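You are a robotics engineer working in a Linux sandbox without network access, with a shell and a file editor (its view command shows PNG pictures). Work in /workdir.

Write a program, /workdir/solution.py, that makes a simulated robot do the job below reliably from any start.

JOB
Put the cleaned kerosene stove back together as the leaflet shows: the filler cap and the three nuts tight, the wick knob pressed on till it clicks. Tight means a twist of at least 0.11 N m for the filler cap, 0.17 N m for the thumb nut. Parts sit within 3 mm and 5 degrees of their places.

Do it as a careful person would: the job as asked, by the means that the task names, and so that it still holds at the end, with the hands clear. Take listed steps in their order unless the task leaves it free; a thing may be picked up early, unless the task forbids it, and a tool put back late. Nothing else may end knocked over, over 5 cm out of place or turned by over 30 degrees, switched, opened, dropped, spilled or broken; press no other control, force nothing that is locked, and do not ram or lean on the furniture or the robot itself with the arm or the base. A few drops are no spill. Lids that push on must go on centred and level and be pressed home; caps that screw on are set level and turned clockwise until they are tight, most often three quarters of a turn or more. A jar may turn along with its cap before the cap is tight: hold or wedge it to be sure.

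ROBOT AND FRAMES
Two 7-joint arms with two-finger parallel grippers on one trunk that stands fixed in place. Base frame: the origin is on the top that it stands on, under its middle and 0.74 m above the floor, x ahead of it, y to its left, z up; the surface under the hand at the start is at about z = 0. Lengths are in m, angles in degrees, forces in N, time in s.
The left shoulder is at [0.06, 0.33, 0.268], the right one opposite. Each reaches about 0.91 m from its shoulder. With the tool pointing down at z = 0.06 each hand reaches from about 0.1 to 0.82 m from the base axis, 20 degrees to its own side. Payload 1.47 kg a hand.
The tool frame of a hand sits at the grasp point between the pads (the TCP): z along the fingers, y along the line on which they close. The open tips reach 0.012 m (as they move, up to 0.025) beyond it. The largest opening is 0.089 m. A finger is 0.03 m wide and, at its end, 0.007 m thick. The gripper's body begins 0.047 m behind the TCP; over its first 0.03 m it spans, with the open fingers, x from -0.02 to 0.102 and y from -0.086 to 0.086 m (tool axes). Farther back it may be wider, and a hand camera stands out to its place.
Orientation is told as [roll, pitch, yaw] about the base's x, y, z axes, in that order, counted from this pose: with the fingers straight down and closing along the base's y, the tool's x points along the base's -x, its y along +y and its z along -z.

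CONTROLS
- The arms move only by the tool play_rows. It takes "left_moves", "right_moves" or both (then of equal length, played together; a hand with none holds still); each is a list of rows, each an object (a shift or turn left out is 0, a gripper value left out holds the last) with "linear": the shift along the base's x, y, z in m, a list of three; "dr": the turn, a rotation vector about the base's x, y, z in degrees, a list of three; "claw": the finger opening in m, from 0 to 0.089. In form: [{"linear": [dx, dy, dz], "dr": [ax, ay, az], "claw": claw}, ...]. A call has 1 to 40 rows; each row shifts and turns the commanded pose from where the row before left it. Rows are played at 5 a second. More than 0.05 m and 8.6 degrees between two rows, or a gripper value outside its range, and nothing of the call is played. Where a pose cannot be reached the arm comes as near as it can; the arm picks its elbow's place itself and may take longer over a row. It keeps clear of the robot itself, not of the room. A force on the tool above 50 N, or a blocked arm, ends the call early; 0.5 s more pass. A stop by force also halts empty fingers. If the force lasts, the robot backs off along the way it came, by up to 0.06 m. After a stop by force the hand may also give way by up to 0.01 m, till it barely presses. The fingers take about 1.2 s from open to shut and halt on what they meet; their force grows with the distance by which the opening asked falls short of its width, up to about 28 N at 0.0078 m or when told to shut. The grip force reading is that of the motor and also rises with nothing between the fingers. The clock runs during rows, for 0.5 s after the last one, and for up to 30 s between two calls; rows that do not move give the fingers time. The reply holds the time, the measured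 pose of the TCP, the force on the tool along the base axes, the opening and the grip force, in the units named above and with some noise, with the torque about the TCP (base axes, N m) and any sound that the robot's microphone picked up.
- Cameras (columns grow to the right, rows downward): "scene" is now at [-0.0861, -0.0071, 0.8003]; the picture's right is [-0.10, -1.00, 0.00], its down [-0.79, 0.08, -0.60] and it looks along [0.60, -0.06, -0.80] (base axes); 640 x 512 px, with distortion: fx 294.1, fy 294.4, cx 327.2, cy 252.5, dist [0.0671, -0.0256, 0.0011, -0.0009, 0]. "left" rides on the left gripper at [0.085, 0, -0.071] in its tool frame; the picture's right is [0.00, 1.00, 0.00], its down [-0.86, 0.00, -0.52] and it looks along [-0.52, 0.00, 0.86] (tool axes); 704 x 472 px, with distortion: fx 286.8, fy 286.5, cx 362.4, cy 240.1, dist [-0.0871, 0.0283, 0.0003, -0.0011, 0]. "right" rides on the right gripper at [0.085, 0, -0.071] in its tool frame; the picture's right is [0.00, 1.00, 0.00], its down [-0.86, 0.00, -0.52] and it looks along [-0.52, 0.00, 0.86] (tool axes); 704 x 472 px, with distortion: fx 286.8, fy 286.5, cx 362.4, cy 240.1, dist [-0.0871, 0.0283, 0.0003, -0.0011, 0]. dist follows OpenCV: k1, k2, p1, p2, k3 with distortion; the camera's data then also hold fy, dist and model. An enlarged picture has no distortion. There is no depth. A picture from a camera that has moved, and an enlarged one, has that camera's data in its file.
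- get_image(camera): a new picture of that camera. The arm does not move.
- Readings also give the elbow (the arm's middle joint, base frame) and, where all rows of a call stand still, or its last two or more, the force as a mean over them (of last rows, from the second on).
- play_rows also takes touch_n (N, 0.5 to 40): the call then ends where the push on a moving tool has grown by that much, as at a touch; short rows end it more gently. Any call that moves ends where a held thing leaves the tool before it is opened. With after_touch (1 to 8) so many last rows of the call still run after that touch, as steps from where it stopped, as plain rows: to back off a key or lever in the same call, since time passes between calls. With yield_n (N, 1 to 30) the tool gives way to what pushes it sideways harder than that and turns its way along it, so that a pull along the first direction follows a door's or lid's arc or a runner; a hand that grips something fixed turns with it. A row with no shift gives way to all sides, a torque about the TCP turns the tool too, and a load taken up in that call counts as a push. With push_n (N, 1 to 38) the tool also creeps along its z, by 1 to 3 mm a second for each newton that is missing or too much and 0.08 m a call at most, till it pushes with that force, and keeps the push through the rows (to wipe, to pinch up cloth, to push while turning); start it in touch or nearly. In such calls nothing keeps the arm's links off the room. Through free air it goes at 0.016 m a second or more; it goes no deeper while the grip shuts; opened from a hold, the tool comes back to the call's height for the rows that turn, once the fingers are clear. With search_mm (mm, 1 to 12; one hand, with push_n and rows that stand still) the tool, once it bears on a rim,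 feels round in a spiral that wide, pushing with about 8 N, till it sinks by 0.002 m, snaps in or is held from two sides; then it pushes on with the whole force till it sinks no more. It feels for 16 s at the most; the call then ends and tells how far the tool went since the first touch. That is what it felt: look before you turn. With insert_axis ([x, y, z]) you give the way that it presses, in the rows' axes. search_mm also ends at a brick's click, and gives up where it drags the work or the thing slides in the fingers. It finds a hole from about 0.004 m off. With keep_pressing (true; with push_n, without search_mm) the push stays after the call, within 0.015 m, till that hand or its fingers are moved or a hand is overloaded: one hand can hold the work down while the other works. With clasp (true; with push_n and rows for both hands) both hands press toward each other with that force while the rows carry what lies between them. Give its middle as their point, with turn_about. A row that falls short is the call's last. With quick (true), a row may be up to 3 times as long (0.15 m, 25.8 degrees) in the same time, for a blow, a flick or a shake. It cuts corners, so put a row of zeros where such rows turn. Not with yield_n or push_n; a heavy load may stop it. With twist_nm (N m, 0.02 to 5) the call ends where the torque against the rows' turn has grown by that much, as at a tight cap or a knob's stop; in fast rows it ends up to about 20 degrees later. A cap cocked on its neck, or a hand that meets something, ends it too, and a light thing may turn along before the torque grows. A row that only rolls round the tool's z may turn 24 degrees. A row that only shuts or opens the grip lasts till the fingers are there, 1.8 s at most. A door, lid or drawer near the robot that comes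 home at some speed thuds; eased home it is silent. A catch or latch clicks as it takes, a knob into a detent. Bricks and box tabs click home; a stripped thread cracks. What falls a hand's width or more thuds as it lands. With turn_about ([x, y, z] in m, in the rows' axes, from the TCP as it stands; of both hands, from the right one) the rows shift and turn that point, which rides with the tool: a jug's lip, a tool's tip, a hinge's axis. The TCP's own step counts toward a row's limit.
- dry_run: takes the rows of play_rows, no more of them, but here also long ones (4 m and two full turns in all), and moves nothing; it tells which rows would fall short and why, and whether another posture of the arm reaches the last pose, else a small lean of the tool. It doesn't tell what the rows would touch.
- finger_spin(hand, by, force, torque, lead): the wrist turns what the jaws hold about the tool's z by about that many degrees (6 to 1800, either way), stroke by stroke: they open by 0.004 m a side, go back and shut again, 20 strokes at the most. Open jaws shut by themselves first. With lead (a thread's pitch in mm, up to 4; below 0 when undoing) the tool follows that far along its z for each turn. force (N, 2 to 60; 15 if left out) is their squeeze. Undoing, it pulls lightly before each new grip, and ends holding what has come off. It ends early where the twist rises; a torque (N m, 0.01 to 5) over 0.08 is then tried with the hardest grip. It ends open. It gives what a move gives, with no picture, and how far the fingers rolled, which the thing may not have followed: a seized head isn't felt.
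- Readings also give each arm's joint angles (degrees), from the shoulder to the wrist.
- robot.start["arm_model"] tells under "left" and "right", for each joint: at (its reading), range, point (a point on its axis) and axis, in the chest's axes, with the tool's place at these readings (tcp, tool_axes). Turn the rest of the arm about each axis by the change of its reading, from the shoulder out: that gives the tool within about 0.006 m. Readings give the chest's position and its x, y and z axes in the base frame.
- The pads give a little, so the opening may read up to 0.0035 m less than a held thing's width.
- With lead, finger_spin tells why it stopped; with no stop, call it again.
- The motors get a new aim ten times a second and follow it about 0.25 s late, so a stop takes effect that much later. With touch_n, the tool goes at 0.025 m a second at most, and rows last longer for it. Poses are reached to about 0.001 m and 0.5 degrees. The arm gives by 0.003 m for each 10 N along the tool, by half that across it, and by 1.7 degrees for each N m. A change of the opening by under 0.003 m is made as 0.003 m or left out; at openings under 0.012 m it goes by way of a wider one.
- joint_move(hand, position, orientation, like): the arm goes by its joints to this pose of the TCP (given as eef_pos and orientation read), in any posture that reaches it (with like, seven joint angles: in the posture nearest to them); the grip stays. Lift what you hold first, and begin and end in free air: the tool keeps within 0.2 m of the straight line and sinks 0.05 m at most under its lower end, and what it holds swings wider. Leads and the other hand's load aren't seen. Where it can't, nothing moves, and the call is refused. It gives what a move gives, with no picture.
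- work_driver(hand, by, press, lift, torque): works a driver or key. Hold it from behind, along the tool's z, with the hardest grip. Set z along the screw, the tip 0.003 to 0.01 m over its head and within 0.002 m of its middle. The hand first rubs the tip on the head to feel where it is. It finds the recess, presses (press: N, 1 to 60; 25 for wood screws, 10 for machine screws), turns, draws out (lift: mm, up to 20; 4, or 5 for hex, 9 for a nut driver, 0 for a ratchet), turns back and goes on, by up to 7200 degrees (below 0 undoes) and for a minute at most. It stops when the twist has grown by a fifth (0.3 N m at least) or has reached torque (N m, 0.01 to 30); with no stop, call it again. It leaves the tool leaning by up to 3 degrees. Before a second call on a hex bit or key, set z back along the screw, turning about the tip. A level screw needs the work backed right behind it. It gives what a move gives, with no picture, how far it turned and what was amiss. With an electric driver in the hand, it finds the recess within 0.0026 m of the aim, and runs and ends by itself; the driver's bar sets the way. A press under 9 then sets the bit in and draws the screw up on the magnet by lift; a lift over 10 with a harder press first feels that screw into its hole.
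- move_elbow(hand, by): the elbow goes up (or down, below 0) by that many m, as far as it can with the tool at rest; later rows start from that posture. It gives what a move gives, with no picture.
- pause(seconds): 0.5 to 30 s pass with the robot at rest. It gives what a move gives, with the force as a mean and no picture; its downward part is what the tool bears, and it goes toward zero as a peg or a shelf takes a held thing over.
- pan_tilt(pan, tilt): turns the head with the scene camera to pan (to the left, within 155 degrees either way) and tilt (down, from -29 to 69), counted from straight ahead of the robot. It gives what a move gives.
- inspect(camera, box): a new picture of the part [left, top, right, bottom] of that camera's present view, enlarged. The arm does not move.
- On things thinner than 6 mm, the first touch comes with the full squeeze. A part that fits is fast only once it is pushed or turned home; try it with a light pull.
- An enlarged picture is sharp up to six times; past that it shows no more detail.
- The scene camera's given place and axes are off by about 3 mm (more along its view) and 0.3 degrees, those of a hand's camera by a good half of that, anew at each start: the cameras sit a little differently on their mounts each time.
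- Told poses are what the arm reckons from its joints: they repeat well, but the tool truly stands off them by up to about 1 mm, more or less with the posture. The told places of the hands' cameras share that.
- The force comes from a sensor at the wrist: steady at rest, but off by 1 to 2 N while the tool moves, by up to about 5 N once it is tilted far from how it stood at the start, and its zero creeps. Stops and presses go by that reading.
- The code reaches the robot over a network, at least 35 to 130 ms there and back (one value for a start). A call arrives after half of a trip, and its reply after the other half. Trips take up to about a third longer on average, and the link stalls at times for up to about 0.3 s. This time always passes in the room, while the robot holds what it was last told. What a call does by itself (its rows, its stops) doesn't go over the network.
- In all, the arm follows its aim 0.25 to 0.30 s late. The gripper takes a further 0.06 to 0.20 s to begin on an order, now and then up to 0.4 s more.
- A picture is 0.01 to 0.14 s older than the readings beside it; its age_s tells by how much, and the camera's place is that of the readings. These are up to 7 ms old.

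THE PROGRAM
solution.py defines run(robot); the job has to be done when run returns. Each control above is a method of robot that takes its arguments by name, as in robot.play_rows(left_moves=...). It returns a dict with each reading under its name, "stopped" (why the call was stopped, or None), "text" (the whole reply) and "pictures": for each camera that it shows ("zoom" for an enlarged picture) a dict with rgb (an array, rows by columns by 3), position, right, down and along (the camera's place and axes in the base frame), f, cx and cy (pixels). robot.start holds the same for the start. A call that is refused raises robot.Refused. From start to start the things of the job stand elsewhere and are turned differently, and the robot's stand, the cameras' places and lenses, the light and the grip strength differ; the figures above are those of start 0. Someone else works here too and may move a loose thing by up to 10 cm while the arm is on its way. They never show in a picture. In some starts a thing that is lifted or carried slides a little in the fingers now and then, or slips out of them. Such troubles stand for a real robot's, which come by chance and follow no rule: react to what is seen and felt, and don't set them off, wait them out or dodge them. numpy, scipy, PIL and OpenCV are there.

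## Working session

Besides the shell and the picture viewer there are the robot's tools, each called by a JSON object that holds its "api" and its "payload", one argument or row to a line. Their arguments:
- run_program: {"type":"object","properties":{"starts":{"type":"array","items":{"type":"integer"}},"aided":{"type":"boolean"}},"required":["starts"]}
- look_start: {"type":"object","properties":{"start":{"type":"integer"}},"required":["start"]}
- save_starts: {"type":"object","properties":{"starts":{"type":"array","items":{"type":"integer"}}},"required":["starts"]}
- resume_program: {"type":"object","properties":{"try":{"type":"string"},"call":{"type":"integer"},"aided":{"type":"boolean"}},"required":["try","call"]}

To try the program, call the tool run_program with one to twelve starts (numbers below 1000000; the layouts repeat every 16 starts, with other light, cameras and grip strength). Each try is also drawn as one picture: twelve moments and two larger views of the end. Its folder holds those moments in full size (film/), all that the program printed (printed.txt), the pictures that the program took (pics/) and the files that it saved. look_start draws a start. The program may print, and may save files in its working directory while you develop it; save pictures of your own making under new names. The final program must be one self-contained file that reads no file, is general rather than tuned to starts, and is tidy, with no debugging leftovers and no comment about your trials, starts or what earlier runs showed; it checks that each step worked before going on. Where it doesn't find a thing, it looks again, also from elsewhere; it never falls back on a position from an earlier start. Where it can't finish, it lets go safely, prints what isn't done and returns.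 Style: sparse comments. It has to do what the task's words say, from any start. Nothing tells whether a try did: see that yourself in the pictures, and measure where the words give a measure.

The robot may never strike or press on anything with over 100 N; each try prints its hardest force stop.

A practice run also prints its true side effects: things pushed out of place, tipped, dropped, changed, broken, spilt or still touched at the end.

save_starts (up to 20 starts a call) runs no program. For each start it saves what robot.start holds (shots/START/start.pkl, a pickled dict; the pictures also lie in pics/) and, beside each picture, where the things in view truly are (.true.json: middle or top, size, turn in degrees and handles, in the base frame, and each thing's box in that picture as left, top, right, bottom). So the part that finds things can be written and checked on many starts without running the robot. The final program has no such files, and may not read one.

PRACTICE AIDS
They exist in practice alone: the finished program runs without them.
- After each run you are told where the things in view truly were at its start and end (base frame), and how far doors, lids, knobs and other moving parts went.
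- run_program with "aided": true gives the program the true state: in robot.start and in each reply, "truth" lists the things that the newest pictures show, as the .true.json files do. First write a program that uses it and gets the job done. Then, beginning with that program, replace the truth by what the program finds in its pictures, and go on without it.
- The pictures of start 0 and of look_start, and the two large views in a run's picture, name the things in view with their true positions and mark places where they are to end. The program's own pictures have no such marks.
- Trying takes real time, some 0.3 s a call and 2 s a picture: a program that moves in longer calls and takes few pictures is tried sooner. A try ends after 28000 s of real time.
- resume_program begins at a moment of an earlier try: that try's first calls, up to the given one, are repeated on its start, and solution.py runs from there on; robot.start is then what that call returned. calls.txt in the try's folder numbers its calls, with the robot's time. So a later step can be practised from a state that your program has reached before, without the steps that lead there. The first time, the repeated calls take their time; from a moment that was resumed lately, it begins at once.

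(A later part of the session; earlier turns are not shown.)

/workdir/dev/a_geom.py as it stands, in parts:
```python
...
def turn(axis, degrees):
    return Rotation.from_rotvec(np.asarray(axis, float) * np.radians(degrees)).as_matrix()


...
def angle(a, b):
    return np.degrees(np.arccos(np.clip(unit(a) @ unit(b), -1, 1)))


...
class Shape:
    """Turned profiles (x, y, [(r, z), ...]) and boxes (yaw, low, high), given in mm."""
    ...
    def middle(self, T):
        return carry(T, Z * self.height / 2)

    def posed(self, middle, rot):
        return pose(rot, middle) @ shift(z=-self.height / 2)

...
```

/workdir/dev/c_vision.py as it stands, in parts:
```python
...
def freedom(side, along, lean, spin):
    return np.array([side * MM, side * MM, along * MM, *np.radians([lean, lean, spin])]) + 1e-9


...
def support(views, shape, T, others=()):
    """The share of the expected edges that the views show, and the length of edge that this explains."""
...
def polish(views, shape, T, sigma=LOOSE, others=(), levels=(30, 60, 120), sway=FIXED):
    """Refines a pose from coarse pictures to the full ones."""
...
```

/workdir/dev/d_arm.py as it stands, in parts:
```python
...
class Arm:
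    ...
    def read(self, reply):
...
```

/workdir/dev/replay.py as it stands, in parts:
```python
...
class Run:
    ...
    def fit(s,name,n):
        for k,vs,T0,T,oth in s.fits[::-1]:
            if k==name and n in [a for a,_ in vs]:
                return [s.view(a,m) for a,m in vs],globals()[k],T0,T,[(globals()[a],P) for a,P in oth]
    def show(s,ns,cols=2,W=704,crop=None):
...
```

```bash
cd /workdir; cat > dev/pp.sh <<'E'
#!/bin/bash
# pp.sh RUN from to : compact print of a run's log between two '==' markers
f=$(ls -d /workdir/runs/$1* | tail -1)/printed.txt
awk -v a="== $2 " -v b="== $3 " 'index($0,a)==1{p=1} index($0,b)==1{p=0} p' $f | sed -e "s/stopped in row \([0-9]*\) ([a-z]* hand): the force on the tool changed.*/TOUCH\1/" -e "s/n0 {'seconds': 0.5}/pause/" -e "s/'touch_n': /t/" -e 's/np.float64//g' -e 's/, / /g' -e 's/  */ /g' -e 's/ sway \[[-0. ]*\]//' -e 's/ T \[[^]]* \([^ ]*\)\]/ Tz\1/' | cut -c1-230
E
chmod +x dev/pp.sh; dev/pp.sh 012 0 2 | grep -v pause
```

```text
== 0 wick knob
 #49 l n12 [675.4 526.0 79.4] [-0.1 0.0 -161.6] F [-0.6 -0.2 0.4] Tz-0.01 w 0.0359 0.1 
 fit KNOB [51] d [-0.963 -1.339 0.002] r [0. 0. 0.] sup [0.48]
 #52 l n3 [674.3 523.7 58.8] [-0.1 0.0 -161.6] F [-0.5 0.6 -0.1] Tz0.0 w 0.0359 0.1 
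 #54 l n1 [674.4 521.8 60.2] [-0.1 0.1 -161.6] F [-0.2 0.6 0.0] Tz-0.01 w 0.0359 0.1 
 #56 l n6 {t4} [674.7 522.5 36.0] [-0.1 0.0 -161.6] F [-0.4 0.1 0.4] Tz0.0 w 0.0359 0.0 
 #57 l n1 [674.9 522.3 36.2] [-0.1 0.0 -161.6] F [-0.2 0.1 0.7] Tz-0.01 w 0.026 28.3 
 #58 l n9 {t20} [674.1 522.4 76.4] [-0.1 0.1 -161.6] F [-0.1 0.6 -0.1] Tz-0.01 w 0.026 27.9 
 #59 l n11 [476.3 150.6 234.4] [0.0 0.0 111.4] F [0.2 0.8 -0.2] Tz-0.01 w 0.026 27.9 
 fit TANK [61 62] d [1.397 0.174 0. ] r [-0. 0. -0.025] sup [0.64 0.0]
 fit TANK [64] d [ 0. 0. -0.] r [0. 0. 0.] sway [-2.338 -0.019 -0. ] sup [0.75]
 fit KNOB [62 64] d [ 0.504 -1.992 1.805] r [-0. 0. 0.] sup [0.57 0.7]
 fit KNOB [62 64] d [ 0.539 -2.252 1.814] r [-2.044 -0.507 -0.001] sup [0.65 0.69]
 #65 l n1 [477.7 152.4 232.6] [-0.4 -1.9 111.4] F [-0.3 0.2 0.1] Tz0.0 w 0.026 27.5 
 fit TANK [67 68] d [-0.06 0.095 0. ] r [0. 0. 0.012] sup [0.66 0.0]
 fit TANK [69] d [-0. 0. -0.] r [0. 0. 0.] sway [-2.257 -0.06 -0. ] sup [0.75]
 fit KNOB [68 69] d [-0.004 0.381 0.061] r [-0. -0. 0.] sup [0.65 0.7]
 fit KNOB [68 69] d [0.079 0.316 0.087] r [-0.132 -0.298 0.001] sup [0.64 0.69]
 #70 l n1 [477.5 152.2 232.6] [-0.4 -1.9 111.4] F [-0.4 0.4 -0.1] Tz0.0 w 0.026 27.7 
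 fit TANK [72 73] d [-0.016 0.059 0. ] r [ 0. 0. -0.031] sup [0.66 0.0]
 fit TANK [74] d [-0. 0. -0.] r [0. 0. 0.] sway [-2.213 -0.027 -0. ] sup [0.75]
 fit KNOB [73 74] d [-0.016 -0.03 0.001] r [-0. -0. 0.] sup [0.64 0.72]
 fit KNOB [73 74] d [ 0.101 -0.083 0.039] r [-0.025 -0.379 -0. ] sup [0.65 0.72]
 #75 l n1 [477.5 152.2 232.6] [-0.4 -1.9 111.4] F [-0.4 0.2 0.1] Tz0.01 w 0.026 28.0 
 fit TANK [77 78] d [-0.008 -0.044 0. ] r [0. 0. 0.037] sup [0.66 0.0]
 fit TANK [79] d [ 0. 0. -0.] r [0. 0. 0.] sway [-2.208 -0.038 -0. ] sup [0.75]
 fit KNOB [78 79] d [ 0.008 0.025 -0.002] r [-0. -0. 0.] sup [0.64 0.7]
 fit KNOB [78 79] d [ 0.117 -0.03 0.029] r [-0.079 -0.332 -0.001] sup [0.64 0.7]
 #80 l n1 [477.5 152.2 232.6] [-0.4 -1.9 111.4] F [-0.5 0.3 0.1] Tz0.0 w 0.026 27.6 
 #81 l n23 {t5.0} [477.5 151.5 117.3] [-0.4 -1.9 111.3] F [-0.6 0.2 0.1] Tz0.0 w 0.026 28.0 
 fit TANK [83 84] d [0.047 0.142 0. ] r [0. 0. 0.129] sup [0.72 0.77]
 fit TANK [85] d [-0. 0. -0.] r [ 0. 0. -0.] sway [-2.32 0.031 -0. ] sup [0.77]
 fit KNOB [84 85] d [ 0.131 -0.082 -0.085] r [-0. 0. -0.] sup [0.65 0.55]
 fit KNOB [84 85] d [ 0.137 -0.2 -0.059] r [-0.37 0.061 -0. ] sup [0.66 0.56]
 #86 l n1 [477.5 151.4 117.3] [-0.4 -1.9 111.4] F [-0.6 0.2 0.1] Tz0.01 w 0.026 28.1 
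 #88 l n2 [476.7 151.8 104.9] [-0.4 -1.9 111.4] F [-0.4 0.1 0.1] Tz0.0 w 0.026 28.2 
 #90 l n1 [476.9 149.8 106.0] [-0.4 -1.9 111.4] F [0.0 0.3 -0.4] Tz0.01 w 0.026 28.0 
 #92 l n6 {t3} [477.3 150.0 97.6] [-0.4 -1.9 111.4] F [-0.2 0.4 -0.6] Tz0.0 w 0.026 27.8 
 entered 6.063626301155034
 load [ 0.2 0.4 -0.6] height 6.036373698844952
 #94 l n5 {t3} [477.7 150.0 93.7] [-0.4 -1.9 111.4] F [-0.8 1.0 1.0] Tz0.01 w 0.026 27.4 TOUCH4
 load [-0.2 0.8 0.5] height 2.036373698844962
 #96 l n3 {t3} [478.0 149.9 93.7] [-0.4 -1.9 111.4] F [-0.8 0.6 0.7] Tz0.01 w 0.026 28.0 TOUCH3
 load [-0.3 0.7 0.6] height 2.036373698844962
 #98 l n3 {t4} [478.0 149.9 93.7] [-0.4 -1.9 111.4] F [-0.6 0.5 0.4] Tz0.0 w 0.026 27.9 TOUCH3
 load [0. 0.5 0.7] height 2.036373698844962
 #100 l n3 {t5} [478.0 149.8 93.7] [-0.4 -1.9 111.4] F [-1.0 0.6 0.9] Tz0.01 w 0.026 28.1 TOUCH3
 short 2.036373698844962
 #102 l n1 [477.9 150.9 93.9] [-0.4 -1.9 111.4] F [-0.4 0.4 0.2] Tz0.0 w 0.0353 0.1 
 #103 l n1 [477.4 150.4 123.5] [-0.5 -1.8 111.4] F [-0.3 1.0 0.2] Tz0.0 w 0.0353 0.0 
 #104 l n1 [477.3 150.2 123.4] [-0.4 -1.8 111.4] F [-0.4 0.8 0.1] Tz0.0 w 0.0 22.3 
 #105 l n1 [477.5 150.3 118.3] [-0.5 -1.9 111.3] F [-0.7 0.5 0.0] Tz0.01 w 0.0 22.1 
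 #107 l n1 [477.4 148.9 119.4] [-0.4 -1.8 111.4] F [-0.7 0.8 -0.1] Tz0.0 w 0.0 21.9 
 #109 l n1 [477.8 147.8 118.4] [-0.5 -1.8 111.4] F [-0.9 1.0 0.4] Tz0.0 w 0.0 22.1 
 #112 l n8 {t3} [478.4 147.0 108.3] [-0.4 -1.8 111.3] F [-0.6 0.9 1.1] Tz0.0 w 0.0 21.6 TOUCH8
 #114 l n1 [478.6 147.6 108.0] [-0.5 -1.7 111.3] F [-0.7 0.5 3.9] Tz0.0 w 0.0 21.9 
 #116 l n1 [478.7 147.3 107.9] [-0.6 -1.7 111.4] F [-1.6 2.1 8.4] Tz0.01 w 0.0 22.1 
 #118 l n1 [478.7 147.3 107.8] [-0.6 -1.7 111.4] F [-2.7 2.3 12.7] Tz0.01 w 0.0 22.1 
 #120 l n1 [478.7 147.3 107.6] [-0.6 -1.8 111.4] F [-4.5 3.6 17.6] Tz0.01 w 0.0 21.8 
 #122 l n1 [478.6 147.4 107.6] [-0.7 -1.6 111.4] F [-3.1 2.7 18.4] Tz0.01 w 0.0 22.2 
 #124 l n1 [478.4 147.4 107.5] [-0.9 -1.4 111.3] F [-2.0 1.9 21.6] Tz0.01 w 0.0 21.9 
 #126 l n1 [478.1 147.6 106.5] [-0.9 -1.4 111.3] F [-3.7 3.2 24.8] Tz0.02 w 0.0 21.7 heard: snap
 #128 l n1 [478.0 147.6 106.5] [-0.9 -1.3 111.3] F [-3.9 2.4 27.9] Tz0.02 w 0.0 21.7 
 #130 l n1 [478.1 147.6 106.5] [-0.8 -1.3 111.7] F [-3.5 3.8 32.0] Tz-0.03 w 0.0 21.8 
 #132 l n1 [478.0 147.6 106.5] [-0.9 -1.2 111.8] F [-2.6 2.8 35.1] Tz0.0 w 0.0 22.0 
 #134 l n1 [477.9 147.8 106.5] [-1.1 -1.0 111.8] F [-1.9 2.2 38.0] Tz0.01 w 0.0 22.2 
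 #136 l n1 [477.9 147.8 106.4] [-1.1 -1.0 111.8] F [-3.5 3.5 42.6] Tz0.01 w 0.0 22.5 
 #138 l n1 [477.8 147.8 106.4] [-1.2 -0.9 111.7] F [-2.5 2.4 45.4] Tz0.02 w 0.0 21.9 
 #140 l n1 [477.8 148.0 106.5] [-1.2 -0.7 111.7] F [0.0 0.2 38.6] Tz0.02 w 0.0 21.9 
 #142 l n1 [477.9 148.2 106.7] [-1.1 -0.5 111.8] F [3.1 -2.7 29.1] Tz0.04 w 0.0 21.9 
 #144 l n1 [477.9 148.2 106.8] [-1.0 -0.5 111.8] F [4.3 -3.6 21.1] Tz0.04 w 0.0 21.5 
 #146 l n1 [477.9 148.2 106.8] [-0.9 -0.7 111.8] F [5.5 -4.7 12.4] Tz0.01 w 0.0 21.8 
 #147 l n6 {t10} [473.5 152.4 128.1] [-0.3 -2.0 111.8] F [-0.6 0.7 -0.4] Tz0.0 w 0.0 22.8 
 #148 l n3 [472.7 152.4 235.1] [-0.3 -1.9 111.7] F [-0.3 0.4 -0.3] Tz0.0 w 0.0 22.2 
 fit KNOB [150 151] d [-0.301 -0.296 0.088] r [-2.507 -2.497 0.034] sup [0.56 0.45]
 examine [0.253 0.338 0.088] 3.5 0.5124350447179398
== 1 filler cap
 #152 l n19 [492.0 268.1 76.9] [-3.0 17.5 -107.3] F [-0.3 0.1 0.2] Tz-0.02 w 0.0399 0.0 
 fit CAP [154] d [ 0.206 -0.063 -0.009] r [-0.492 -1.519 -0.504] sup [0.41]
 #155 l n2 [491.7 267.8 57.5] [-1.6 17.5 -107.5] F [-0.8 0.5 0.3] Tz-0.03 w 0.0399 0.0 
 #157 l n1 [491.9 267.3 57.3] [-1.7 17.5 -107.5] F [-0.4 -0.1 0.3] Tz-0.01 w 0.0399 0.0 
 #159 l n7 {t4} [491.6 267.0 32.0] [-1.7 17.5 -107.5] F [-0.8 0.6 -0.1] Tz-0.04 w 0.0399 0.1 
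 #160 l n1 [491.6 267.0 32.1] [-1.7 17.5 -107.5] F [-0.7 0.6 0.0] Tz-0.04 w 0.0309 27.7 
 #161 l n9 {t20} [491.7 267.2 72.3] [-1.7 17.5 -107.5] F [-0.5 0.4 -0.2] Tz-0.03 w 0.0309 27.5 
 #162 l n4 [491.3 267.0 237.2] [-1.4 17.6 -107.5] F [-0.4 0.4 0.0] Tz-0.03 w 0.0309 27.9 
 #163 l n8 [591.1 58.8 233.8] [-0.2 0.2 -108.4] F [-0.8 1.0 -0.1] Tz0.0 w 0.0309 28.1 
 fit TANK [165 166] d [-0.73 -0.825 0. ] r [-0. 0. 0.134] sup [0.73 0.73]
 fit TANK [167] d [-0. 0. -0.] r [-0. 0. -0.] sway [-1.675 -0.344 -0. ] sup [0.77]
 fit CAP [166 167] d [-0.487 -0.157 0.423] r [ 0. -0. 0.] sup [0.45 0.51]
 fit CAP [166 167] d [-0.785 1.021 0.225] r [3.183 1.603 0.014] sup [0.53 0.65]
 #168 l n2 [590.7 59.6 233.4] [2.3 -2.2 -108.4] F [-0.7 0.2 -0.2] Tz0.01 w 0.0309 27.9 
 fit TANK [170 171] d [-0.052 0.012 0. ] r [-0. 0. 0.006] sup [0.71 0.73]
 fit TANK [172] d [ 0. 0. -0.] r [ 0. 0. -0.] sway [-1.584 -0.289 -0. ] sup [0.75]
 fit CAP [171 172] d [-0.032 -0.138 -0.197] r [-0. -0. -0.] sup [0.48 0.61]
 fit CAP [171 172] d [ 0.035 -0.123 -0.241] r [ 0.127 -0.408 -0.001] sup [0.47 0.62]
 #173 l n1 [590.7 59.4 233.4] [2.3 -2.2 -108.4] F [-0.6 0.3 -0.5] Tz0.01 w 0.0309 28.0 
 #174 l n24 {t5.0} [590.7 59.7 115.9] [2.3 -2.2 -108.4] F [-0.6 0.4 0.2] Tz0.01 w 0.0309 27.5 
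 fit TANK [176 177] d [0.119 0.065 0. ] r [ 0. 0. -0.192] sup [0.64 0.55]
 fit TANK [178] d [ 0. 0. -0.] r [-0. 0. 0.] sway [-1.817 -0.354 -0. ] sup [0.71]
 fit CAP [177 178] d [ 0.068 0.074 -0.296] r [-0. -0. -0.] sup [0.51 0.56]
 fit CAP [177 178] d [-0.023 -0.905 -0.236] r [-2.031 0.158 -0.005] sup [0.47 0.65]
 #179 l n1 [590.6 59.4 116.1] [2.3 -2.2 -108.4] F [-0.7 0.5 0.2] Tz0.01 w 0.0309 28.4 
 #181 l n2 [590.8 59.3 104.1] [2.3 -2.2 -108.4] F [-1.1 0.6 0.0] Tz0.02 w 0.0309 28.2 
 #183 l n1 [591.0 58.2 104.1] [2.3 -2.2 -108.4] F [-1.1 0.4 0.2] Tz0.01 w 0.0309 27.5 
 #185 l n6 {t3} [591.1 57.9 96.5] [2.1 -2.1 -108.3] F [0.0 0.4 0.4] Tz0.02 w 0.0309 28.3 TOUCH6
 entered 5.698906791596764
 #186 l n8 {t3} [591.1 57.9 96.5] [2.2 -2.1 -108.4] F [0.2 0.3 0.4] Tz0.03 w 0.0309 27.4 TOUCH4
 stroke 3 [-0.153 0.439 7.3 ]
 #187 l n6 {'twist_nm': 0.18} [591.2 58.3 96.2] [2.3 -2.3 -138.3] F [1.3 0.7 2.8] Tz0.02 w 0.0309 28.1 
 #188 l n1 [591.2 58.3 96.2] [2.3 -2.3 -138.4] F [3.0 -0.7 -0.8] Tz-0.01 w 0.0309 28.0 
 #189 l n1 [590.3 57.8 96.9] [2.3 -2.3 -138.4] F [-0.6 0.3 0.1] Tz0.02 w 0.0397 0.1 
 #190 l n4 [590.1 58.1 96.7] [2.2 -2.4 -108.4] F [0.1 0.9 0.1] Tz0.02 w 0.0397 0.0 
 #191 l n1 [590.8 57.5 96.9] [2.0 -2.4 -108.3] F [-0.3 0.7 0.5] Tz0.03 w 0.0309 28.1 
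 stroke 3 [0.421 0.077 7.701]
 #192 l n6 {'twist_nm': 0.18} [590.7 57.9 96.7] [2.1 -2.4 -138.6] F [-2.0 2.3 3.6] Tz0.02 w 0.0309 27.6 
 #193 l n1 [590.7 58.0 96.7] [2.1 -2.4 -138.5] F [-0.2 0.8 0.3] Tz0.01 w 0.0309 27.8 
 #194 l n1 [590.7 57.9 96.6] [2.1 -2.4 -138.5] F [-0.3 0.9 -0.1] Tz0.01 w 0.0389 0.1 
 #195 l n4 [590.5 57.7 97.4] [2.4 -2.2 -108.5] F [-0.8 0.1 0.0] Tz0.02 w 0.0389 0.0 
 #196 l n1 [590.7 57.5 97.4] [2.2 -2.2 -108.5] F [0.4 -0.4 0.1] Tz0.02 w 0.0313 27.8 
 stroke 3 [0.353 0.095 8.2 ]
 #197 l n6 {'twist_nm': 0.18} [590.7 58.0 97.2] [2.3 -2.3 -138.4] F [-2.1 2.0 3.7] Tz0.03 w 0.0313 27.9 
 #198 l n1 [590.7 58.0 97.2] [2.2 -2.3 -138.4] F [-0.6 0.8 0.5] Tz0.03 w 0.0313 28.1 
 #199 l n1 [590.7 58.0 97.1] [2.3 -2.4 -138.4] F [-0.7 0.8 0.1] Tz0.01 w 0.0393 0.0 
 #200 l n4 [590.4 57.8 97.6] [2.3 -2.4 -108.2] F [-1.0 0.7 -0.3] Tz0.02 w 0.0393 0.1 
 #201 l n1 [590.9 57.8 97.7] [2.2 -2.4 -108.2] F [1.4 -0.3 -0.3] Tz0.01 w 0.0309 28.0 
 stroke 3 [0.126 0.232 8.501]
 #202 l n6 {'twist_nm': 0.18} [590.9 58.1 97.5] [2.3 -2.3 -138.4] F [-2.0 2.4 3.4] Tz0.04 w 0.0313 27.5 
 #203 l n1 [590.9 58.1 97.5] [2.3 -2.3 -138.4] F [-0.8 1.1 0.1] Tz0.03 w 0.0313 28.0 
 #204 l n1 [590.9 58.1 97.5] [2.3 -2.3 -138.4] F [-1.0 0.8 -0.4] Tz0.01 w 0.0393 0.1 
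 #205 l n4 [590.1 57.7 97.4] [2.2 -2.4 -108.3] F [-0.7 1.0 0.0] Tz0.0 w 0.0393 0.0 
 #206 l n1 [590.8 57.5 97.8] [2.2 -2.4 -108.4] F [1.6 -0.2 0.2] Tz-0.02 w 0.0309 28.0 
 stroke 3 [0.438 0.177 8.601]
 #207 l n6 {'twist_nm': 0.18} [590.8 57.9 97.5] [2.1 -2.3 -138.3] F [-1.6 1.9 3.4] Tz0.03 w 0.0309 28.5 
 #208 l n1 [590.8 57.9 97.5] [2.1 -2.3 -138.2] F [-0.2 0.9 0.3] Tz0.02 w 0.0309 27.9 
 #209 l n1 [590.7 57.9 97.4] [2.1 -2.3 -138.7] F [-1.0 0.6 0.1] Tz0.01 w 0.0389 0.0 
 #210 l n4 [590.3 57.8 97.7] [2.3 -2.2 -108.4] F [-1.4 0.7 -0.4] Tz0.01 w 0.0389 0.2 
 #211 l n1 [590.9 57.9 98.5] [2.2 -2.3 -108.3] F [-0.3 -0.2 0.0] Tz0.02 w 0.0309 27.9 
 stroke 3 [-0.023 0.225 9.3 ]
 #212 l n6 {'twist_nm': 0.18} [590.9 58.4 98.3] [2.6 -2.2 -138.2] F [0.0 1.0 3.0] Tz0.03 w 0.0309 28.1 
 #213 l n1 [590.9 58.4 98.3] [2.7 -2.2 -138.2] F [2.6 -0.6 -0.2] Tz0.01 w 0.0309 27.5 
 #214 l n1 [590.4 57.7 99.0] [2.4 -2.6 -138.7] F [-0.4 0.4 -0.2] Tz0.0 w 0.0397 0.0 
 #215 l n4 [590.9 58.0 98.4] [2.2 -2.3 -108.3] F [-0.5 0.6 0.0] Tz0.01 w 0.0397 0.1 
 #216 l n1 [590.8 57.8 98.5] [2.2 -2.3 -108.4] F [0.5 -0.1 -0.2] Tz0.03 w 0.0309 27.9 
 stroke 3 [0.091 0.14 9.3 ]
 #217 l n6 {'twist_nm': 0.18} [591.0 58.2 98.2] [2.0 -2.3 -138.4] F [1.1 0.3 2.6] Tz0.03 w 0.0309 28.0 
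 #218 l n1 [591.0 58.2 98.2] [1.9 -2.3 -138.4] F [2.9 -0.9 -0.1] Tz0.03 w 0.0309 27.1 
 #219 l n1 [591.0 58.2 98.2] [1.9 -2.3 -138.4] F [-0.8 1.0 0.1] Tz0.01 w 0.0397 0.1 
 #220 l n4 [590.1 57.6 98.5] [2.1 -2.4 -108.5] F [-0.7 0.2 0.2] Tz0.0 w 0.0397 0.1 
 #221 l n1 [590.5 57.4 98.7] [2.2 -2.4 -108.5] F [1.0 -0.3 0.1] Tz0.03 w 0.0304 27.8 
 stroke 3 [ 0.582 -0.105 9.501]
 #222 l n6 {'twist_nm': 0.18} [590.4 57.9 98.4] [2.1 -2.4 -138.2] F [-1.6 2.0 3.9] Tz0.03 w 0.0304 28.0 
 #223 l n1 [590.4 57.9 98.4] [2.1 -2.4 -138.6] F [0.9 -0.1 0.1] Tz0.02 w 0.0304 28.4 
 #224 l n1 [590.7 57.9 99.2] [2.1 -2.4 -138.6] F [-0.7 0.7 0.3] Tz0.0 w 0.0389 0.1 
 #225 l n4 [590.5 57.7 98.1] [2.1 -2.5 -108.2] F [-0.9 0.5 0.0] Tz0.01 w 0.0389 0.1 
 #226 l n1 [590.7 58.0 98.9] [2.2 -2.5 -108.2] F [0.2 -0.4 0.1] Tz0.03 w 0.0309 27.4 
 stroke 3 [ 0.009 -0.004 9.701]
 #227 l n6 {'twist_nm': 0.18} [590.8 58.5 98.6] [2.4 -2.4 -138.4] F [-1.3 1.4 2.2] Tz0.03 w 0.0309 27.8 
 #228 l n1 [590.8 58.5 98.6] [2.4 -2.4 -138.4] F [-0.4 0.7 0.4] Tz0.03 w 0.0309 27.4 
 #229 l n1 [590.7 58.4 99.4] [2.4 -2.4 -138.4] F [-0.6 0.5 -0.4] Tz0.01 w 0.0389 0.0 
 #230 l n4 [590.7 58.1 98.8] [2.3 -2.4 -108.6] F [-0.2 0.6 -0.1] Tz0.0 w 0.0389 0.0 
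 #231 l n1 [590.7 58.0 99.3] [2.2 -2.4 -108.5] F [0.3 0.1 0.6] Tz0.03 w 0.0309 28.0 
 stroke 3 [-0.041 0.002 10.101]
 #232 l n6 {'twist_nm': 0.18} [590.8 58.3 99.0] [2.0 -2.5 -138.5] F [-1.0 1.0 2.4] Tz0.01 w 0.0309 27.4 
 #233 l n1 [590.8 58.4 99.0] [2.1 -2.5 -138.5] F [-0.1 0.4 0.5] Tz0.01 w 0.0309 27.7 
 #234 l n1 [590.7 58.0 99.6] [2.1 -2.5 -138.5] F [-0.7 0.3 0.0] Tz0.01 w 0.0393 0.1 
 #235 l n4 [590.5 58.2 99.1] [2.4 -2.4 -108.2] F [-0.8 0.1 -0.1] Tz0.01 w 0.0393 0.1 
 #236 l n1 [590.7 58.1 99.2] [2.2 -2.4 -108.8] F [0.5 -0.6 0.2] Tz-0.01 w 0.0309 28.3 
 stroke 3 [-0.14 -0.014 10.001]
 #237 l n6 {'twist_nm': 0.18} [591.3 58.5 99.0] [2.1 -2.4 -138.3] F [1.2 2.1 3.4] Tz0.03 w 0.0309 28.2 
 #238 l n1 [591.3 58.6 99.0] [2.1 -2.5 -138.3] F [3.1 0.7 0.0] Tz0.0 w 0.0309 28.1 
 #239 l n1 [590.5 57.6 98.8] [2.1 -2.5 -138.3] F [-0.8 0.4 0.5] Tz0.01 w 0.0389 0.1 
 #240 l n4 [590.2 58.2 99.0] [2.1 -2.5 -108.5] F [-0.2 0.4 -0.3] Tz0.0 w 0.0389 0.0 
 #241 l n1 [590.8 58.0 99.5] [2.3 -2.5 -108.5] F [1.9 -0.5 0.0] Tz0.0 w 0.0309 28.0 
 stroke 3 [ 0.003 0.143 10.302]
 #242 l n6 {'twist_nm': 0.18} [591.1 58.3 99.2] [2.3 -2.5 -138.3] F [1.2 0.7 2.6] Tz0.02 w 0.0309 27.9 
 #243 l n1 [591.1 58.3 99.2] [2.2 -2.5 -138.3] F [1.8 1.4 0.2] Tz0.01 w 0.0309 28.1 
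 #244 l n1 [590.3 58.0 99.3] [2.2 -2.5 -138.3] F [-0.6 0.2 0.0] Tz0.0 w 0.0397 0.0 
 #245 l n4 [590.6 58.1 99.3] [2.1 -2.5 -108.2] F [-1.0 0.5 0.2] Tz0.01 w 0.0397 0.1 
 #246 l n1 [590.7 57.9 99.5] [2.1 -2.5 -108.3] F [0.0 0.2 0.5] Tz0.02 w 0.0309 28.0 
 stroke 3 [ 0.099 -0.04 10.301]
 #247 l n6 {'twist_nm': 0.18} [590.8 58.3 99.2] [2.3 -2.4 -138.3] F [1.1 0.1 2.7] Tz0.03 w 0.0309 27.4 
 #248 l n1 [590.8 58.3 99.2] [2.3 -2.3 -138.7] F [3.1 -0.8 -0.2] Tz0.0 w 0.0309 28.2 
 #249 l n1 [590.1 57.9 99.2] [2.3 -2.3 -138.7] F [-0.9 0.5 0.3] Tz0.02 w 0.0397 0.1 
 #250 l n4 [590.4 58.1 99.7] [2.2 -2.4 -108.1] F [-0.9 0.5 -0.2] Tz0.01 w 0.0397 0.0 
 #251 l n1 [590.6 57.9 100.1] [2.3 -2.5 -108.6] F [1.0 -0.3 0.1] Tz0.03 w 0.0309 27.5 
 stroke 3 [ 0.132 -0.041 10.902]
 #252 l n6 {'twist_nm': 0.18} [590.8 58.4 99.9] [2.1 -2.4 -138.4] F [-1.1 0.8 3.7] Tz0.03 w 0.0309 28.5 
 #253 l n1 [590.8 58.4 99.9] [2.1 -2.4 -138.4] F [2.7 -1.3 -0.3] Tz0.0 w 0.0309 27.8 
 #254 l n1 [590.7 58.4 99.7] [2.1 -2.5 -138.4] F [-1.2 0.5 0.0] Tz0.01 w 0.0397 0.0 
 #255 l n4 [590.6 57.7 100.4] [2.1 -2.5 -108.3] F [-0.7 0.6 -0.3] Tz0.0 w 0.0397 0.0 
 #256 l n1 [590.7 57.9 100.5] [2.2 -2.5 -108.3] F [-0.7 0.8 0.0] Tz-0.02 w 0.0309 28.0 
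 stroke 3 [ 0.108 0.01 11.301]
 #257 l n6 {'twist_nm': 0.18} [590.8 58.4 100.3] [2.2 -2.4 -138.3] F [-2.3 1.8 3.9] Tz0.03 w 0.0309 28.4 
 #258 l n1 [590.7 58.4 100.3] [2.3 -2.3 -138.3] F [1.9 -0.2 -0.2] Tz0.01 w 0.0309 27.6 
 #259 l n1 [590.6 58.3 100.4] [2.3 -2.3 -138.3] F [-1.2 0.5 0.1] Tz0.01 w 0.0397 0.1 
 #260 l n4 [590.2 57.9 100.6] [2.1 -2.6 -108.6] F [-0.7 0.7 0.3] Tz0.01 w 0.0397 0.1 
 #261 l n1 [590.7 57.8 100.8] [2.2 -2.6 -108.6] F [1.0 0.0 0.2] Tz0.01 w 0.0309 27.7 
 stroke 3 [ 0.257 0.014 11.602]
 #262 l n6 {'twist_nm': 0.18} [591.2 58.3 100.7] [2.2 -2.4 -138.1] F [1.3 1.1 3.2] Tz0.03 w 0.0309 28.1 
 #263 l n1 [591.2 58.3 100.7] [2.2 -2.4 -138.2] F [0.3 0.8 0.7] Tz0.04 w 0.0309 27.9 
 #264 l n1 [590.1 58.2 101.0] [2.1 -2.4 -138.7] F [-0.9 0.6 0.2] Tz0.01 w 0.0397 0.0 
 #265 l n4 [589.9 57.8 101.3] [2.2 -2.5 -108.6] F [-0.7 0.4 0.2] Tz0.02 w 0.0397 0.1 
 #266 l n1 [590.6 57.9 100.9] [2.3 -2.5 -108.5] F [0.8 0.2 0.0] Tz0.0 w 0.0304 27.5 
 stroke 3 [ 0.132 -0.04 11.702]
 #267 l n6 {'twist_nm': 0.18} [591.0 58.4 100.5] [2.3 -2.4 -138.5] F [0.6 1.3 3.3] Tz0.04 w 0.0304 28.4 
 #268 l n1 [591.0 58.4 100.5] [2.3 -2.3 -138.4] F [1.4 1.9 0.6] Tz0.02 w 0.0304 28.8 
 #269 l n1 [590.0 58.0 101.3] [2.2 -2.3 -138.4] F [-0.9 0.7 -0.3] Tz0.01 w 0.0397 0.1 
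 #270 l n4 [590.7 57.7 100.7] [2.1 -2.4 -108.4] F [-0.7 0.7 0.3] Tz0.0 w 0.0397 0.1 
 #271 l n1 [590.8 57.7 100.7] [2.2 -2.4 -108.5] F [-0.7 0.6 0.4] Tz-0.01 w 0.0309 27.6 
 stroke 3 [ 0.241 0.146 11.501]
 #272 l n6 {'twist_nm': 0.18} [590.8 58.2 100.5] [2.4 -2.4 -138.3] F [-0.3 0.9 3.4] Tz0.03 w 0.0309 28.2 
 #273 l n1 [590.9 58.2 100.5] [2.4 -2.4 -138.3] F [-0.4 0.2 0.7] Tz0.02 w 0.0309 28.1 
 #274 l n1 [589.9 58.3 100.5] [2.4 -2.4 -138.3] F [-0.8 0.6 0.4] Tz0.02 w 0.0397 0.0 
 #275 l n4 [590.4 58.3 100.9] [2.1 -2.6 -108.2] F [-1.0 0.5 0.0] Tz0.01 w 0.0397 0.1 
 #276 l n1 [590.8 58.2 100.9] [2.2 -2.7 -108.2] F [0.4 -0.3 -0.3] Tz0.03 w 0.0309 27.5 
 #278 l n1 [590.7 58.2 100.9] [2.2 -2.6 -108.5] F [-0.7 0.8 0.1] Tz0.0 w 0.0393 0.0 
 #279 l n6 {t10} [590.8 57.6 131.5] [2.2 -2.6 -108.4] F [-1.2 0.3 -0.2] Tz0.01 w 0.0393 0.1 
 #280 l n3 [590.1 57.8 241.6] [2.2 -2.7 -108.5] F [-1.1 0.8 0.2] Tz0.01 w 0.0393 0.1 
 fit CAP [282 283] d [-0.863 -0.103 3.666] r [ 0.335 0.995 -0.025] sup [0.42 0.43]
 examine [ 0.231 -0.838 3.666] 1.0 0.42155072124121035
```

```bash
cd /workdir; python3 - <<'E'
import collections
t0=0;S=collections.Counter();N=collections.Counter();big=[]
for l in open('runs/012_start4/calls.txt'):
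    n,t,_,k=l.split()[:4]; t=float(t); S[k]+=t-t0;N[k]+=1
    if t-t0>2.9: big.append((n,k[:4],round(t-t0,1)))
    t0=t
print(S,N,big)
E
dev/pp.sh 012 2 3 | grep -v pause | head -30; ls -la --time-style=full-iso runs/012_start4/pics | awk '{print $7,$9}' | sed -n '4p;20p;60p;100p;140p'
```

```text
Counter({'play_rows': 300.89999999999975, 'pause': 78.00000000000014, 'inspect': 5.600000000000076}) Counter({'play_rows': 193, 'pause': 75, 'inspect': 67}) [('1', 'play', 3.0), ('2', 'play', 3.0), ('12', 'play', 5.2), ('15', 'play', 5.3), ('25', 'play', 3.0), ('34', 'play', 4.9), ('37', 'play', 5.2), ('49', 'play', 3.9), ('59', 'play', 2.9), ('81', 'play', 5.2), ('152', 'play', 5.4), ('174', 'play', 5.4), ('284', 'play', 4.0), ('285', 'play', 3.0), ('311', 'play', 4.1), ('324', 'play', 2.9), ('333', 'play', 3.1)]
== 2 wick ring
 #284 l n11 [421.1 481.0 330.5] [-0.3 -35.1 -77.9] F [-1.0 0.9 -0.1] Tz0.08 w 0.0888 0.1 
 #285 r n8 [635.0 -335.4 103.4] [-0.2 0.0 122.0] F [-0.3 0.1 -0.3] Tz-0.01 w 0.0619 0.0 
 fit RING [287] d [0.416 0.719 0.012] r [ 0. -0. 0.] sup [0.67]
 #288 r n3 [635.1 -333.6 83.4] [-0.2 0.0 122.0] F [-0.2 0.0 -0.1] Tz0.0 w 0.0619 0.1 
 #290 r n1 [635.7 -333.9 83.1] [-0.2 -0.1 122.0] F [-0.3 0.0 -0.2] Tz-0.01 w 0.0619 0.1 
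 #292 r n1 [635.4 -332.8 84.1] [-0.2 0.0 122.0] F [-0.1 0.3 0.0] Tz-0.01 w 0.0619 0.1 
 #294 r n9 {t4} [634.7 -332.7 51.0] [-0.1 -0.1 122.0] F [-0.3 0.0 -0.1] Tz0.0 w 0.0619 0.0 
 #295 r n1 [634.9 -332.6 51.4] [-0.2 0.0 122.0] F [-0.3 0.2 0.2] Tz0.01 w 0.0512 27.0 
 #296 r n9 {t20} [635.1 -332.0 91.1] [0.1 -0.2 121.9] F [-0.3 0.0 -0.5] Tz0.0 w 0.0512 27.4 
 #297 r n4 [634.4 -333.2 240.6] [0.2 -0.3 121.9] F [-0.2 0.0 -0.8] Tz-0.01 w 0.0512 26.9 
 #298 r n1 [634.9 -333.0 240.9] [0.1 -0.2 122.0] F [-0.1 0.0 -0.4] Tz-0.01 w 0.0512 27.3 
 #299 r n10 [507.9 68.7 248.0] [-0.1 0.1 171.0] F [-0.2 -0.1 0.4] Tz-0.01 w 0.0512 27.4 
 fit TANK [301 302] d [-0.73 0.415 -0. ] r [-0. 0. -0.195] sup [0.65 0.57]
 fit TANK [304] d [ 0. -0. -0.] r [-0. 0. 0.] sway [-1.491 0.292 -0. ] sup [0.77]
 fit RING [302 304] d [ 0.036 -0.61 0.369] r [ 0. 0. -0.] sup [0.61 0.65]
 fit RING [302 304] d [-0.101 -0.449 0.336] r [ 0.274 0.202 -0.002] sup [0.64 0.66]
 #305 r n1 [506.6 69.7 246.8] [-0.1 0.0 171.0] F [-0.3 -0.3 -0.4] Tz0.0 w 0.0512 27.2 
 fit TANK [307 308] d [-0.09 0.096 0. ] r [-0. 0. -0.018] sup [0.66 0.59]
 fit TANK [309] d [ 0. -0. -0.] r [-0. 0. 0.] sway [-1.57 0.139 -0. ] sup [0.76]
 fit RING [308 309] d [0.104 0.031 0.277] r [ 0. 0. -0.] sup [0.62 0.65]
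 fit RING [308 309] d [0.008 0.154 0.285] r [ 0.226 0.186 -0.001] sup [0.64 0.65]
 #310 r n1 [505.9 69.7 246.2] [-0.1 0.0 171.0] F [-0.4 -0.2 -0.4] Tz0.0 w 0.0512 27.2 
 #311 r n18 {t5.0} [506.6 69.8 155.8] [-0.1 -0.1 171.0] F [-0.1 0.0 -0.1] Tz0.0 w 0.0512 27.0 
 fit TANK [313 314] d [ 0.055 -0.205 0. ] r [0. 0. 0.155] sup [0.72 0.75]
 fit TANK [315] d [-0. 0. 0.] r [-0. 0. -0.] sway [-1.686 0.039 0. ] sup [0.74]
 fit RING [314 315] d [-0.041 -0.36 0.041] r [ 0. 0. -0.] sup [0.61 0.59]
 fit RING [314 315] d [-0.132 -0.178 0.078] r [ 0.341 0.185 -0.001] sup [0.65 0.59]
 #316 r n1 [506.3 70.0 156.0] [-0.1 0.0 171.0] F [-0.2 -0.2 -0.2] Tz0.0 w 0.0512 27.6 
 #318 r n2 [506.2 69.9 143.7] [-0.1 -0.1 171.0] F [-0.2 -0.2 -0.4] Tz-0.01 w 0.0512 27.3 
00:00:00.000000000 000_left.json
00:00:00.000000000 022_zoom.json
00:00:00.000000000 072_zoom.json
00:00:00.000000000 192_zoom.json
00:00:00.000000000 370_zoom.json
```

```bash
cd /workdir/dev; python3 - <<'E'
exec(open('/workdir/dev/replay.py').read().split("if __name__")[0])
R=Run('012')
print([(n,m['arm'][0]) for n,(m,f) in R.meta.items()][:32])
ns=list(R.meta)
R.show([ns[3],ns[4],ns[14],ns[15],150,282,283,154,177],3,600)
E
```

```text
[(5, 'l'), (8, 'l'), (11, 'l'), (14, 'l'), (17, 'l'), (18, 'l'), (19, 'l'), (20, 'l'), (21, 'l'), (22, 'l'), (23, 'l'), (27, 'r'), (30, 'r'), (33, 'r'), (36, 'r'), (39, 'r'), (40, 'r'), (41, 'r'), (42, 'r'), (43, 'r'), (44, 'r'), (45, 'r'), (46, 'r'), (47, 'r'), (51, 'l'), (61, 'l'), (62, 'l'), (64, 'r'), (67, 'l'), (68, 'l'), (69, 'r'), (72, 'l')]
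```

View /workdir/pics/a.png

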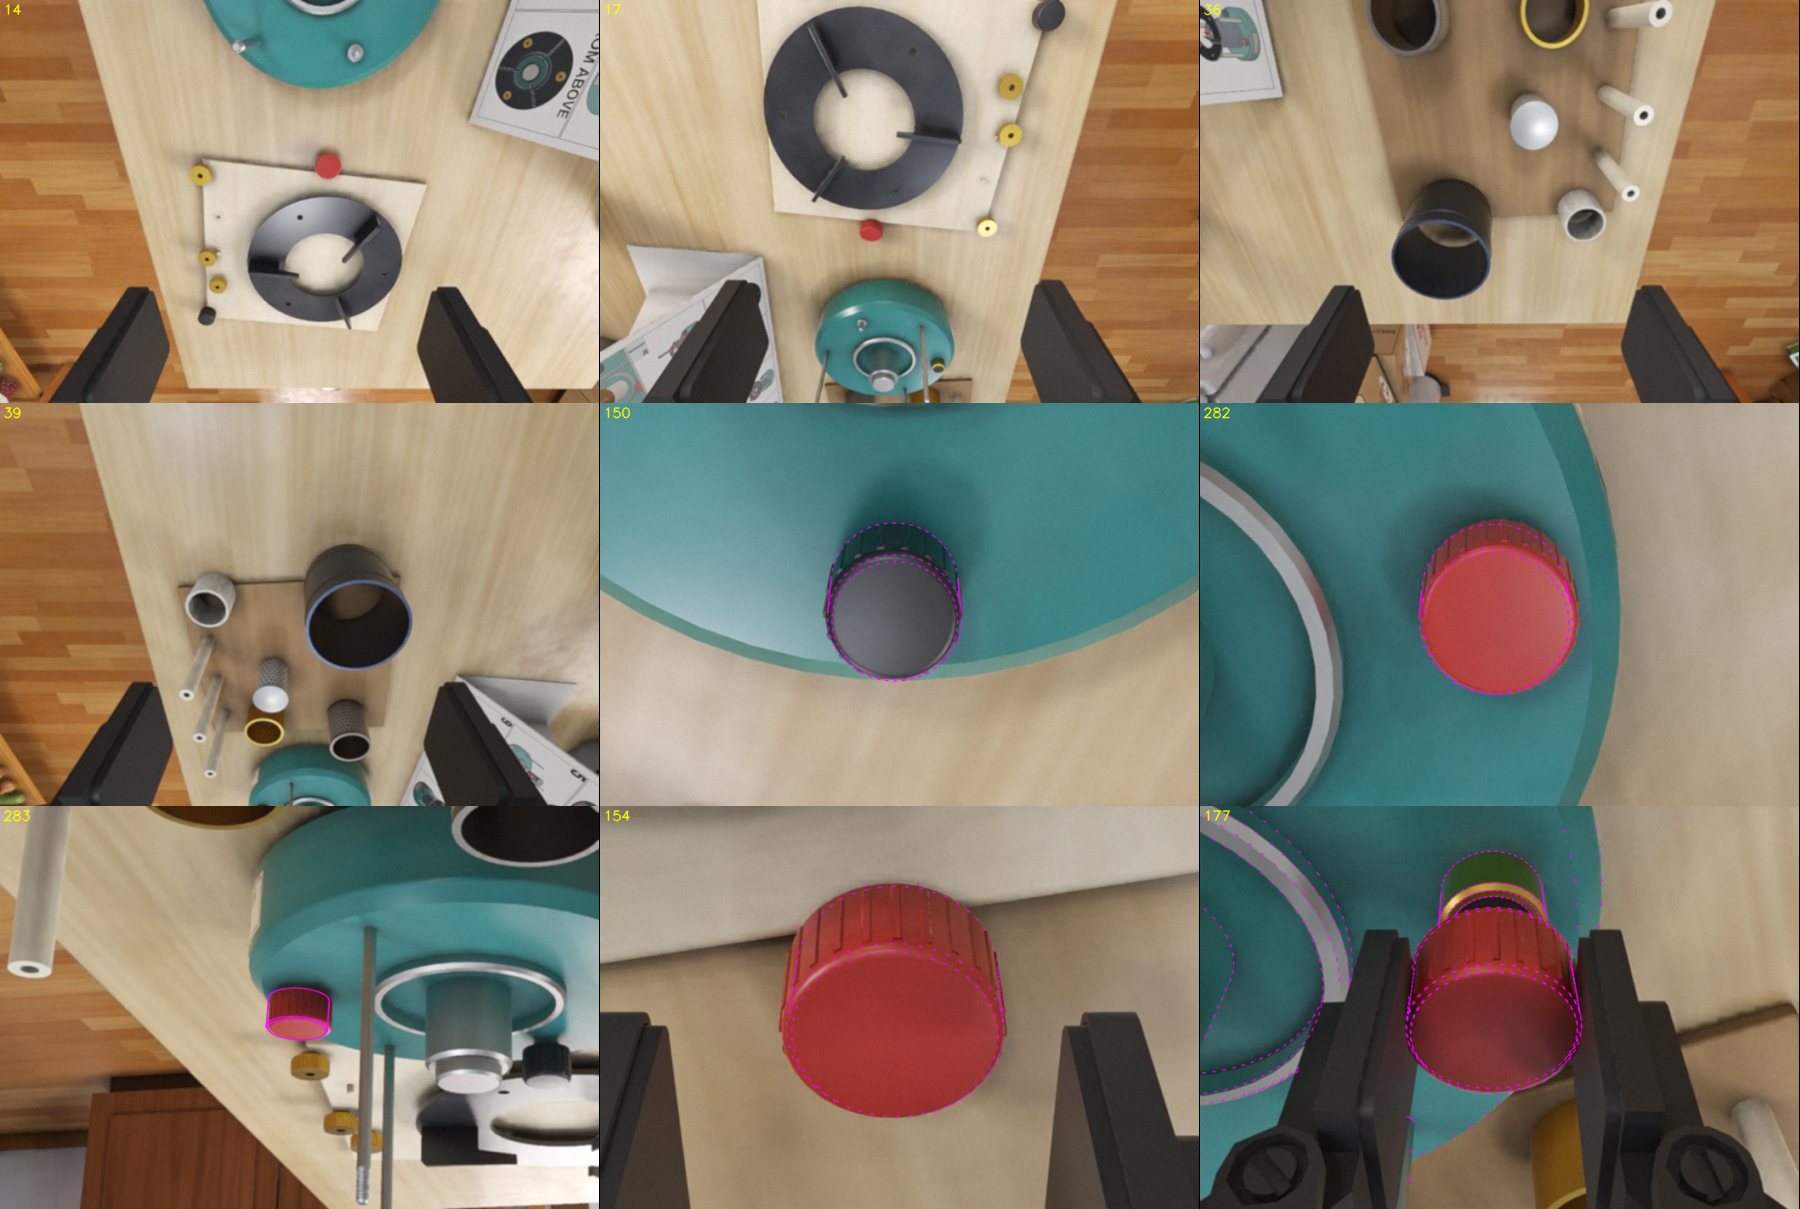

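```bash
cd /workdir/dev; cat > t1.py <<'E'
exec(open('/workdir/dev/replay.py').read().split("if __name__")[0])
R=Run('012')
def groups(name,ns,up):
    out=[]
    for n in ns:
        vs,sh,T0,T,oth=R.fit(name,n)
        if up: 
            T=sh.posed(sh.middle(T),np.eye(3) if n not in (84,) else turn(Y,-1.9)@turn(X,-0.4)@np.eye(3))
        out.append((vs,T,oth))
    return out
def score(sh,G,free=False):
    tot=[];tl=[]
    for vs,T,oth in G:
        A=polish(vs,sh,T,freedom(4,4,8*free,0),oth,levels=(30,60))
        tot.append(support(vs,sh,A,oth)[0]); tl.append(angle(A[:3,2],T[:3,2]))
    return np.array(tot),np.array(tl)
G=groups('KNOB',(51,62,84,150),True)
for r in (12.3,12.5,12.7,12.9):
  for h in (17.2,17.6,18):
    sh=Shape([(0,0,[(0,0),(r,0),(r,h),(0,h)])]); a,_=score(sh,G); b,t=score(sh,G,True)
    print('knob',r,h,a.round(2),a.mean().round(3),(b-a).round(2),t.round(1))
G=groups('CAP',(282,),True)+groups('CAP',(154,166,177),False)
for r in (14.7,14.9,15.1,15.3):
  for h in (15.2,15.6,16):
    sh=Shape([(0,0,[(0,0),(r,0),(r,h),(0,h)])]); a,_=score(sh,G); b,t=score(sh,G,True)
    print('cap',r,h,b.round(2),b.mean().round(3),t.round(1))
E
python3 t1.py
```

```text
knob 12.3 17.2 [0.43 0.59 0.48 0.53] 0.51 [0.06 0.07 0.07 0.02] [3.5 1.8 3.7 1.9]
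knob 12.3 17.6 [0.46 0.67 0.54 0.55] 0.555 [0.04 0.01 0.04 0.01] [3.2 0.9 3.4 1.5]
knob 12.3 18 [0.47 0.65 0.59 0.56] 0.568 [0.04 0.   0.02 0.02] [3.1 0.1 4.  1.4]
knob 12.5 17.2 [0.48 0.62 0.55 0.53] 0.544 [-0.04  0.05  0.06  0.01] [4.5 1.2 4.  1.2]
knob 12.5 17.6 [0.48 0.68 0.6  0.54] 0.576 [0.01 0.   0.02 0.  ] [3.4 0.8 3.5 1. ]
knob 12.5 18 [0.46 0.65 0.62 0.55] 0.572 [0.03 0.02 0.01 0.01] [3.3 0.5 0.4 0.9]
knob 12.7 17.2 [0.46 0.69 0.59 0.49] 0.56 [-0.03  0.    0.03  0.07] [4.5 1.7 3.3 3.7]
knob 12.7 17.6 [0.48 0.65 0.61 0.48] 0.555 [-0.03 -0.02  0.03  0.07] [4.3 1.  2.2 3.3]
knob 12.7 18 [0.48 0.6  0.57 0.46] 0.527 [-0.03  0.01  0.01  0.08] [4.  0.7 3.4 2.8]
knob 12.9 17.2 [0.53 0.65 0.61 0.57] 0.59 [ 0.11 -0.01  0.02  0.02] [4.3 1.6 0.9 0.9]
knob 12.9 17.6 [0.53 0.62 0.59 0.54] 0.57 [ 0.11  0.03 -0.    0.04] [3.7 0.6 2.  1.2]
knob 12.9 18 [0.5  0.62 0.53 0.52] 0.542 [ 0.23 -0.    0.01  0.05] [3.8 0.3 3.1 1.5]
cap 14.7 15.2 [0.49 0.74 0.58 0.59] 0.6 [1.1 2.8 0.7 2.7]
cap 14.7 15.6 [0.52 0.66 0.67 0.58] 0.607 [0.9 1.6 0.6 1.5]
cap 14.7 16 [0.52 0.59 0.65 0.62] 0.593 [0.3 3.6 0.6 1.9]
cap 14.9 15.2 [0.49 0.73 0.58 0.58] 0.596 [3.4 2.9 0.3 1.7]
cap 14.9 15.6 [0.5  0.64 0.59 0.62] 0.588 [3.2 2.3 1.1 1.2]
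cap 14.9 16 [0.5  0.65 0.66 0.67] 0.622 [3.  1.6 1.4 0.6]
cap 15.1 15.2 [0.5  0.74 0.62 0.61] 0.617 [2.1 2.9 1.1 1.7]
cap 15.1 15.6 [0.51 0.74 0.68 0.63] 0.638 [1.  2.8 1.3 0.4]
cap 15.1 16 [0.51 0.66 0.68 0.63] 0.62 [0.8 1.6 1.2 2. ]
cap 15.3 15.2 [0.55 0.75 0.68 0.65] 0.656 [4.3 2.7 0.7 0.7]
cap 15.3 15.6 [0.59 0.72 0.69 0.7 ] 0.673 [4.5 2.9 0.7 0.4]
cap 15.3 16 [0.59 0.73 0.65 0.63] 0.648 [4.4 2.7 1.  1.2]
```

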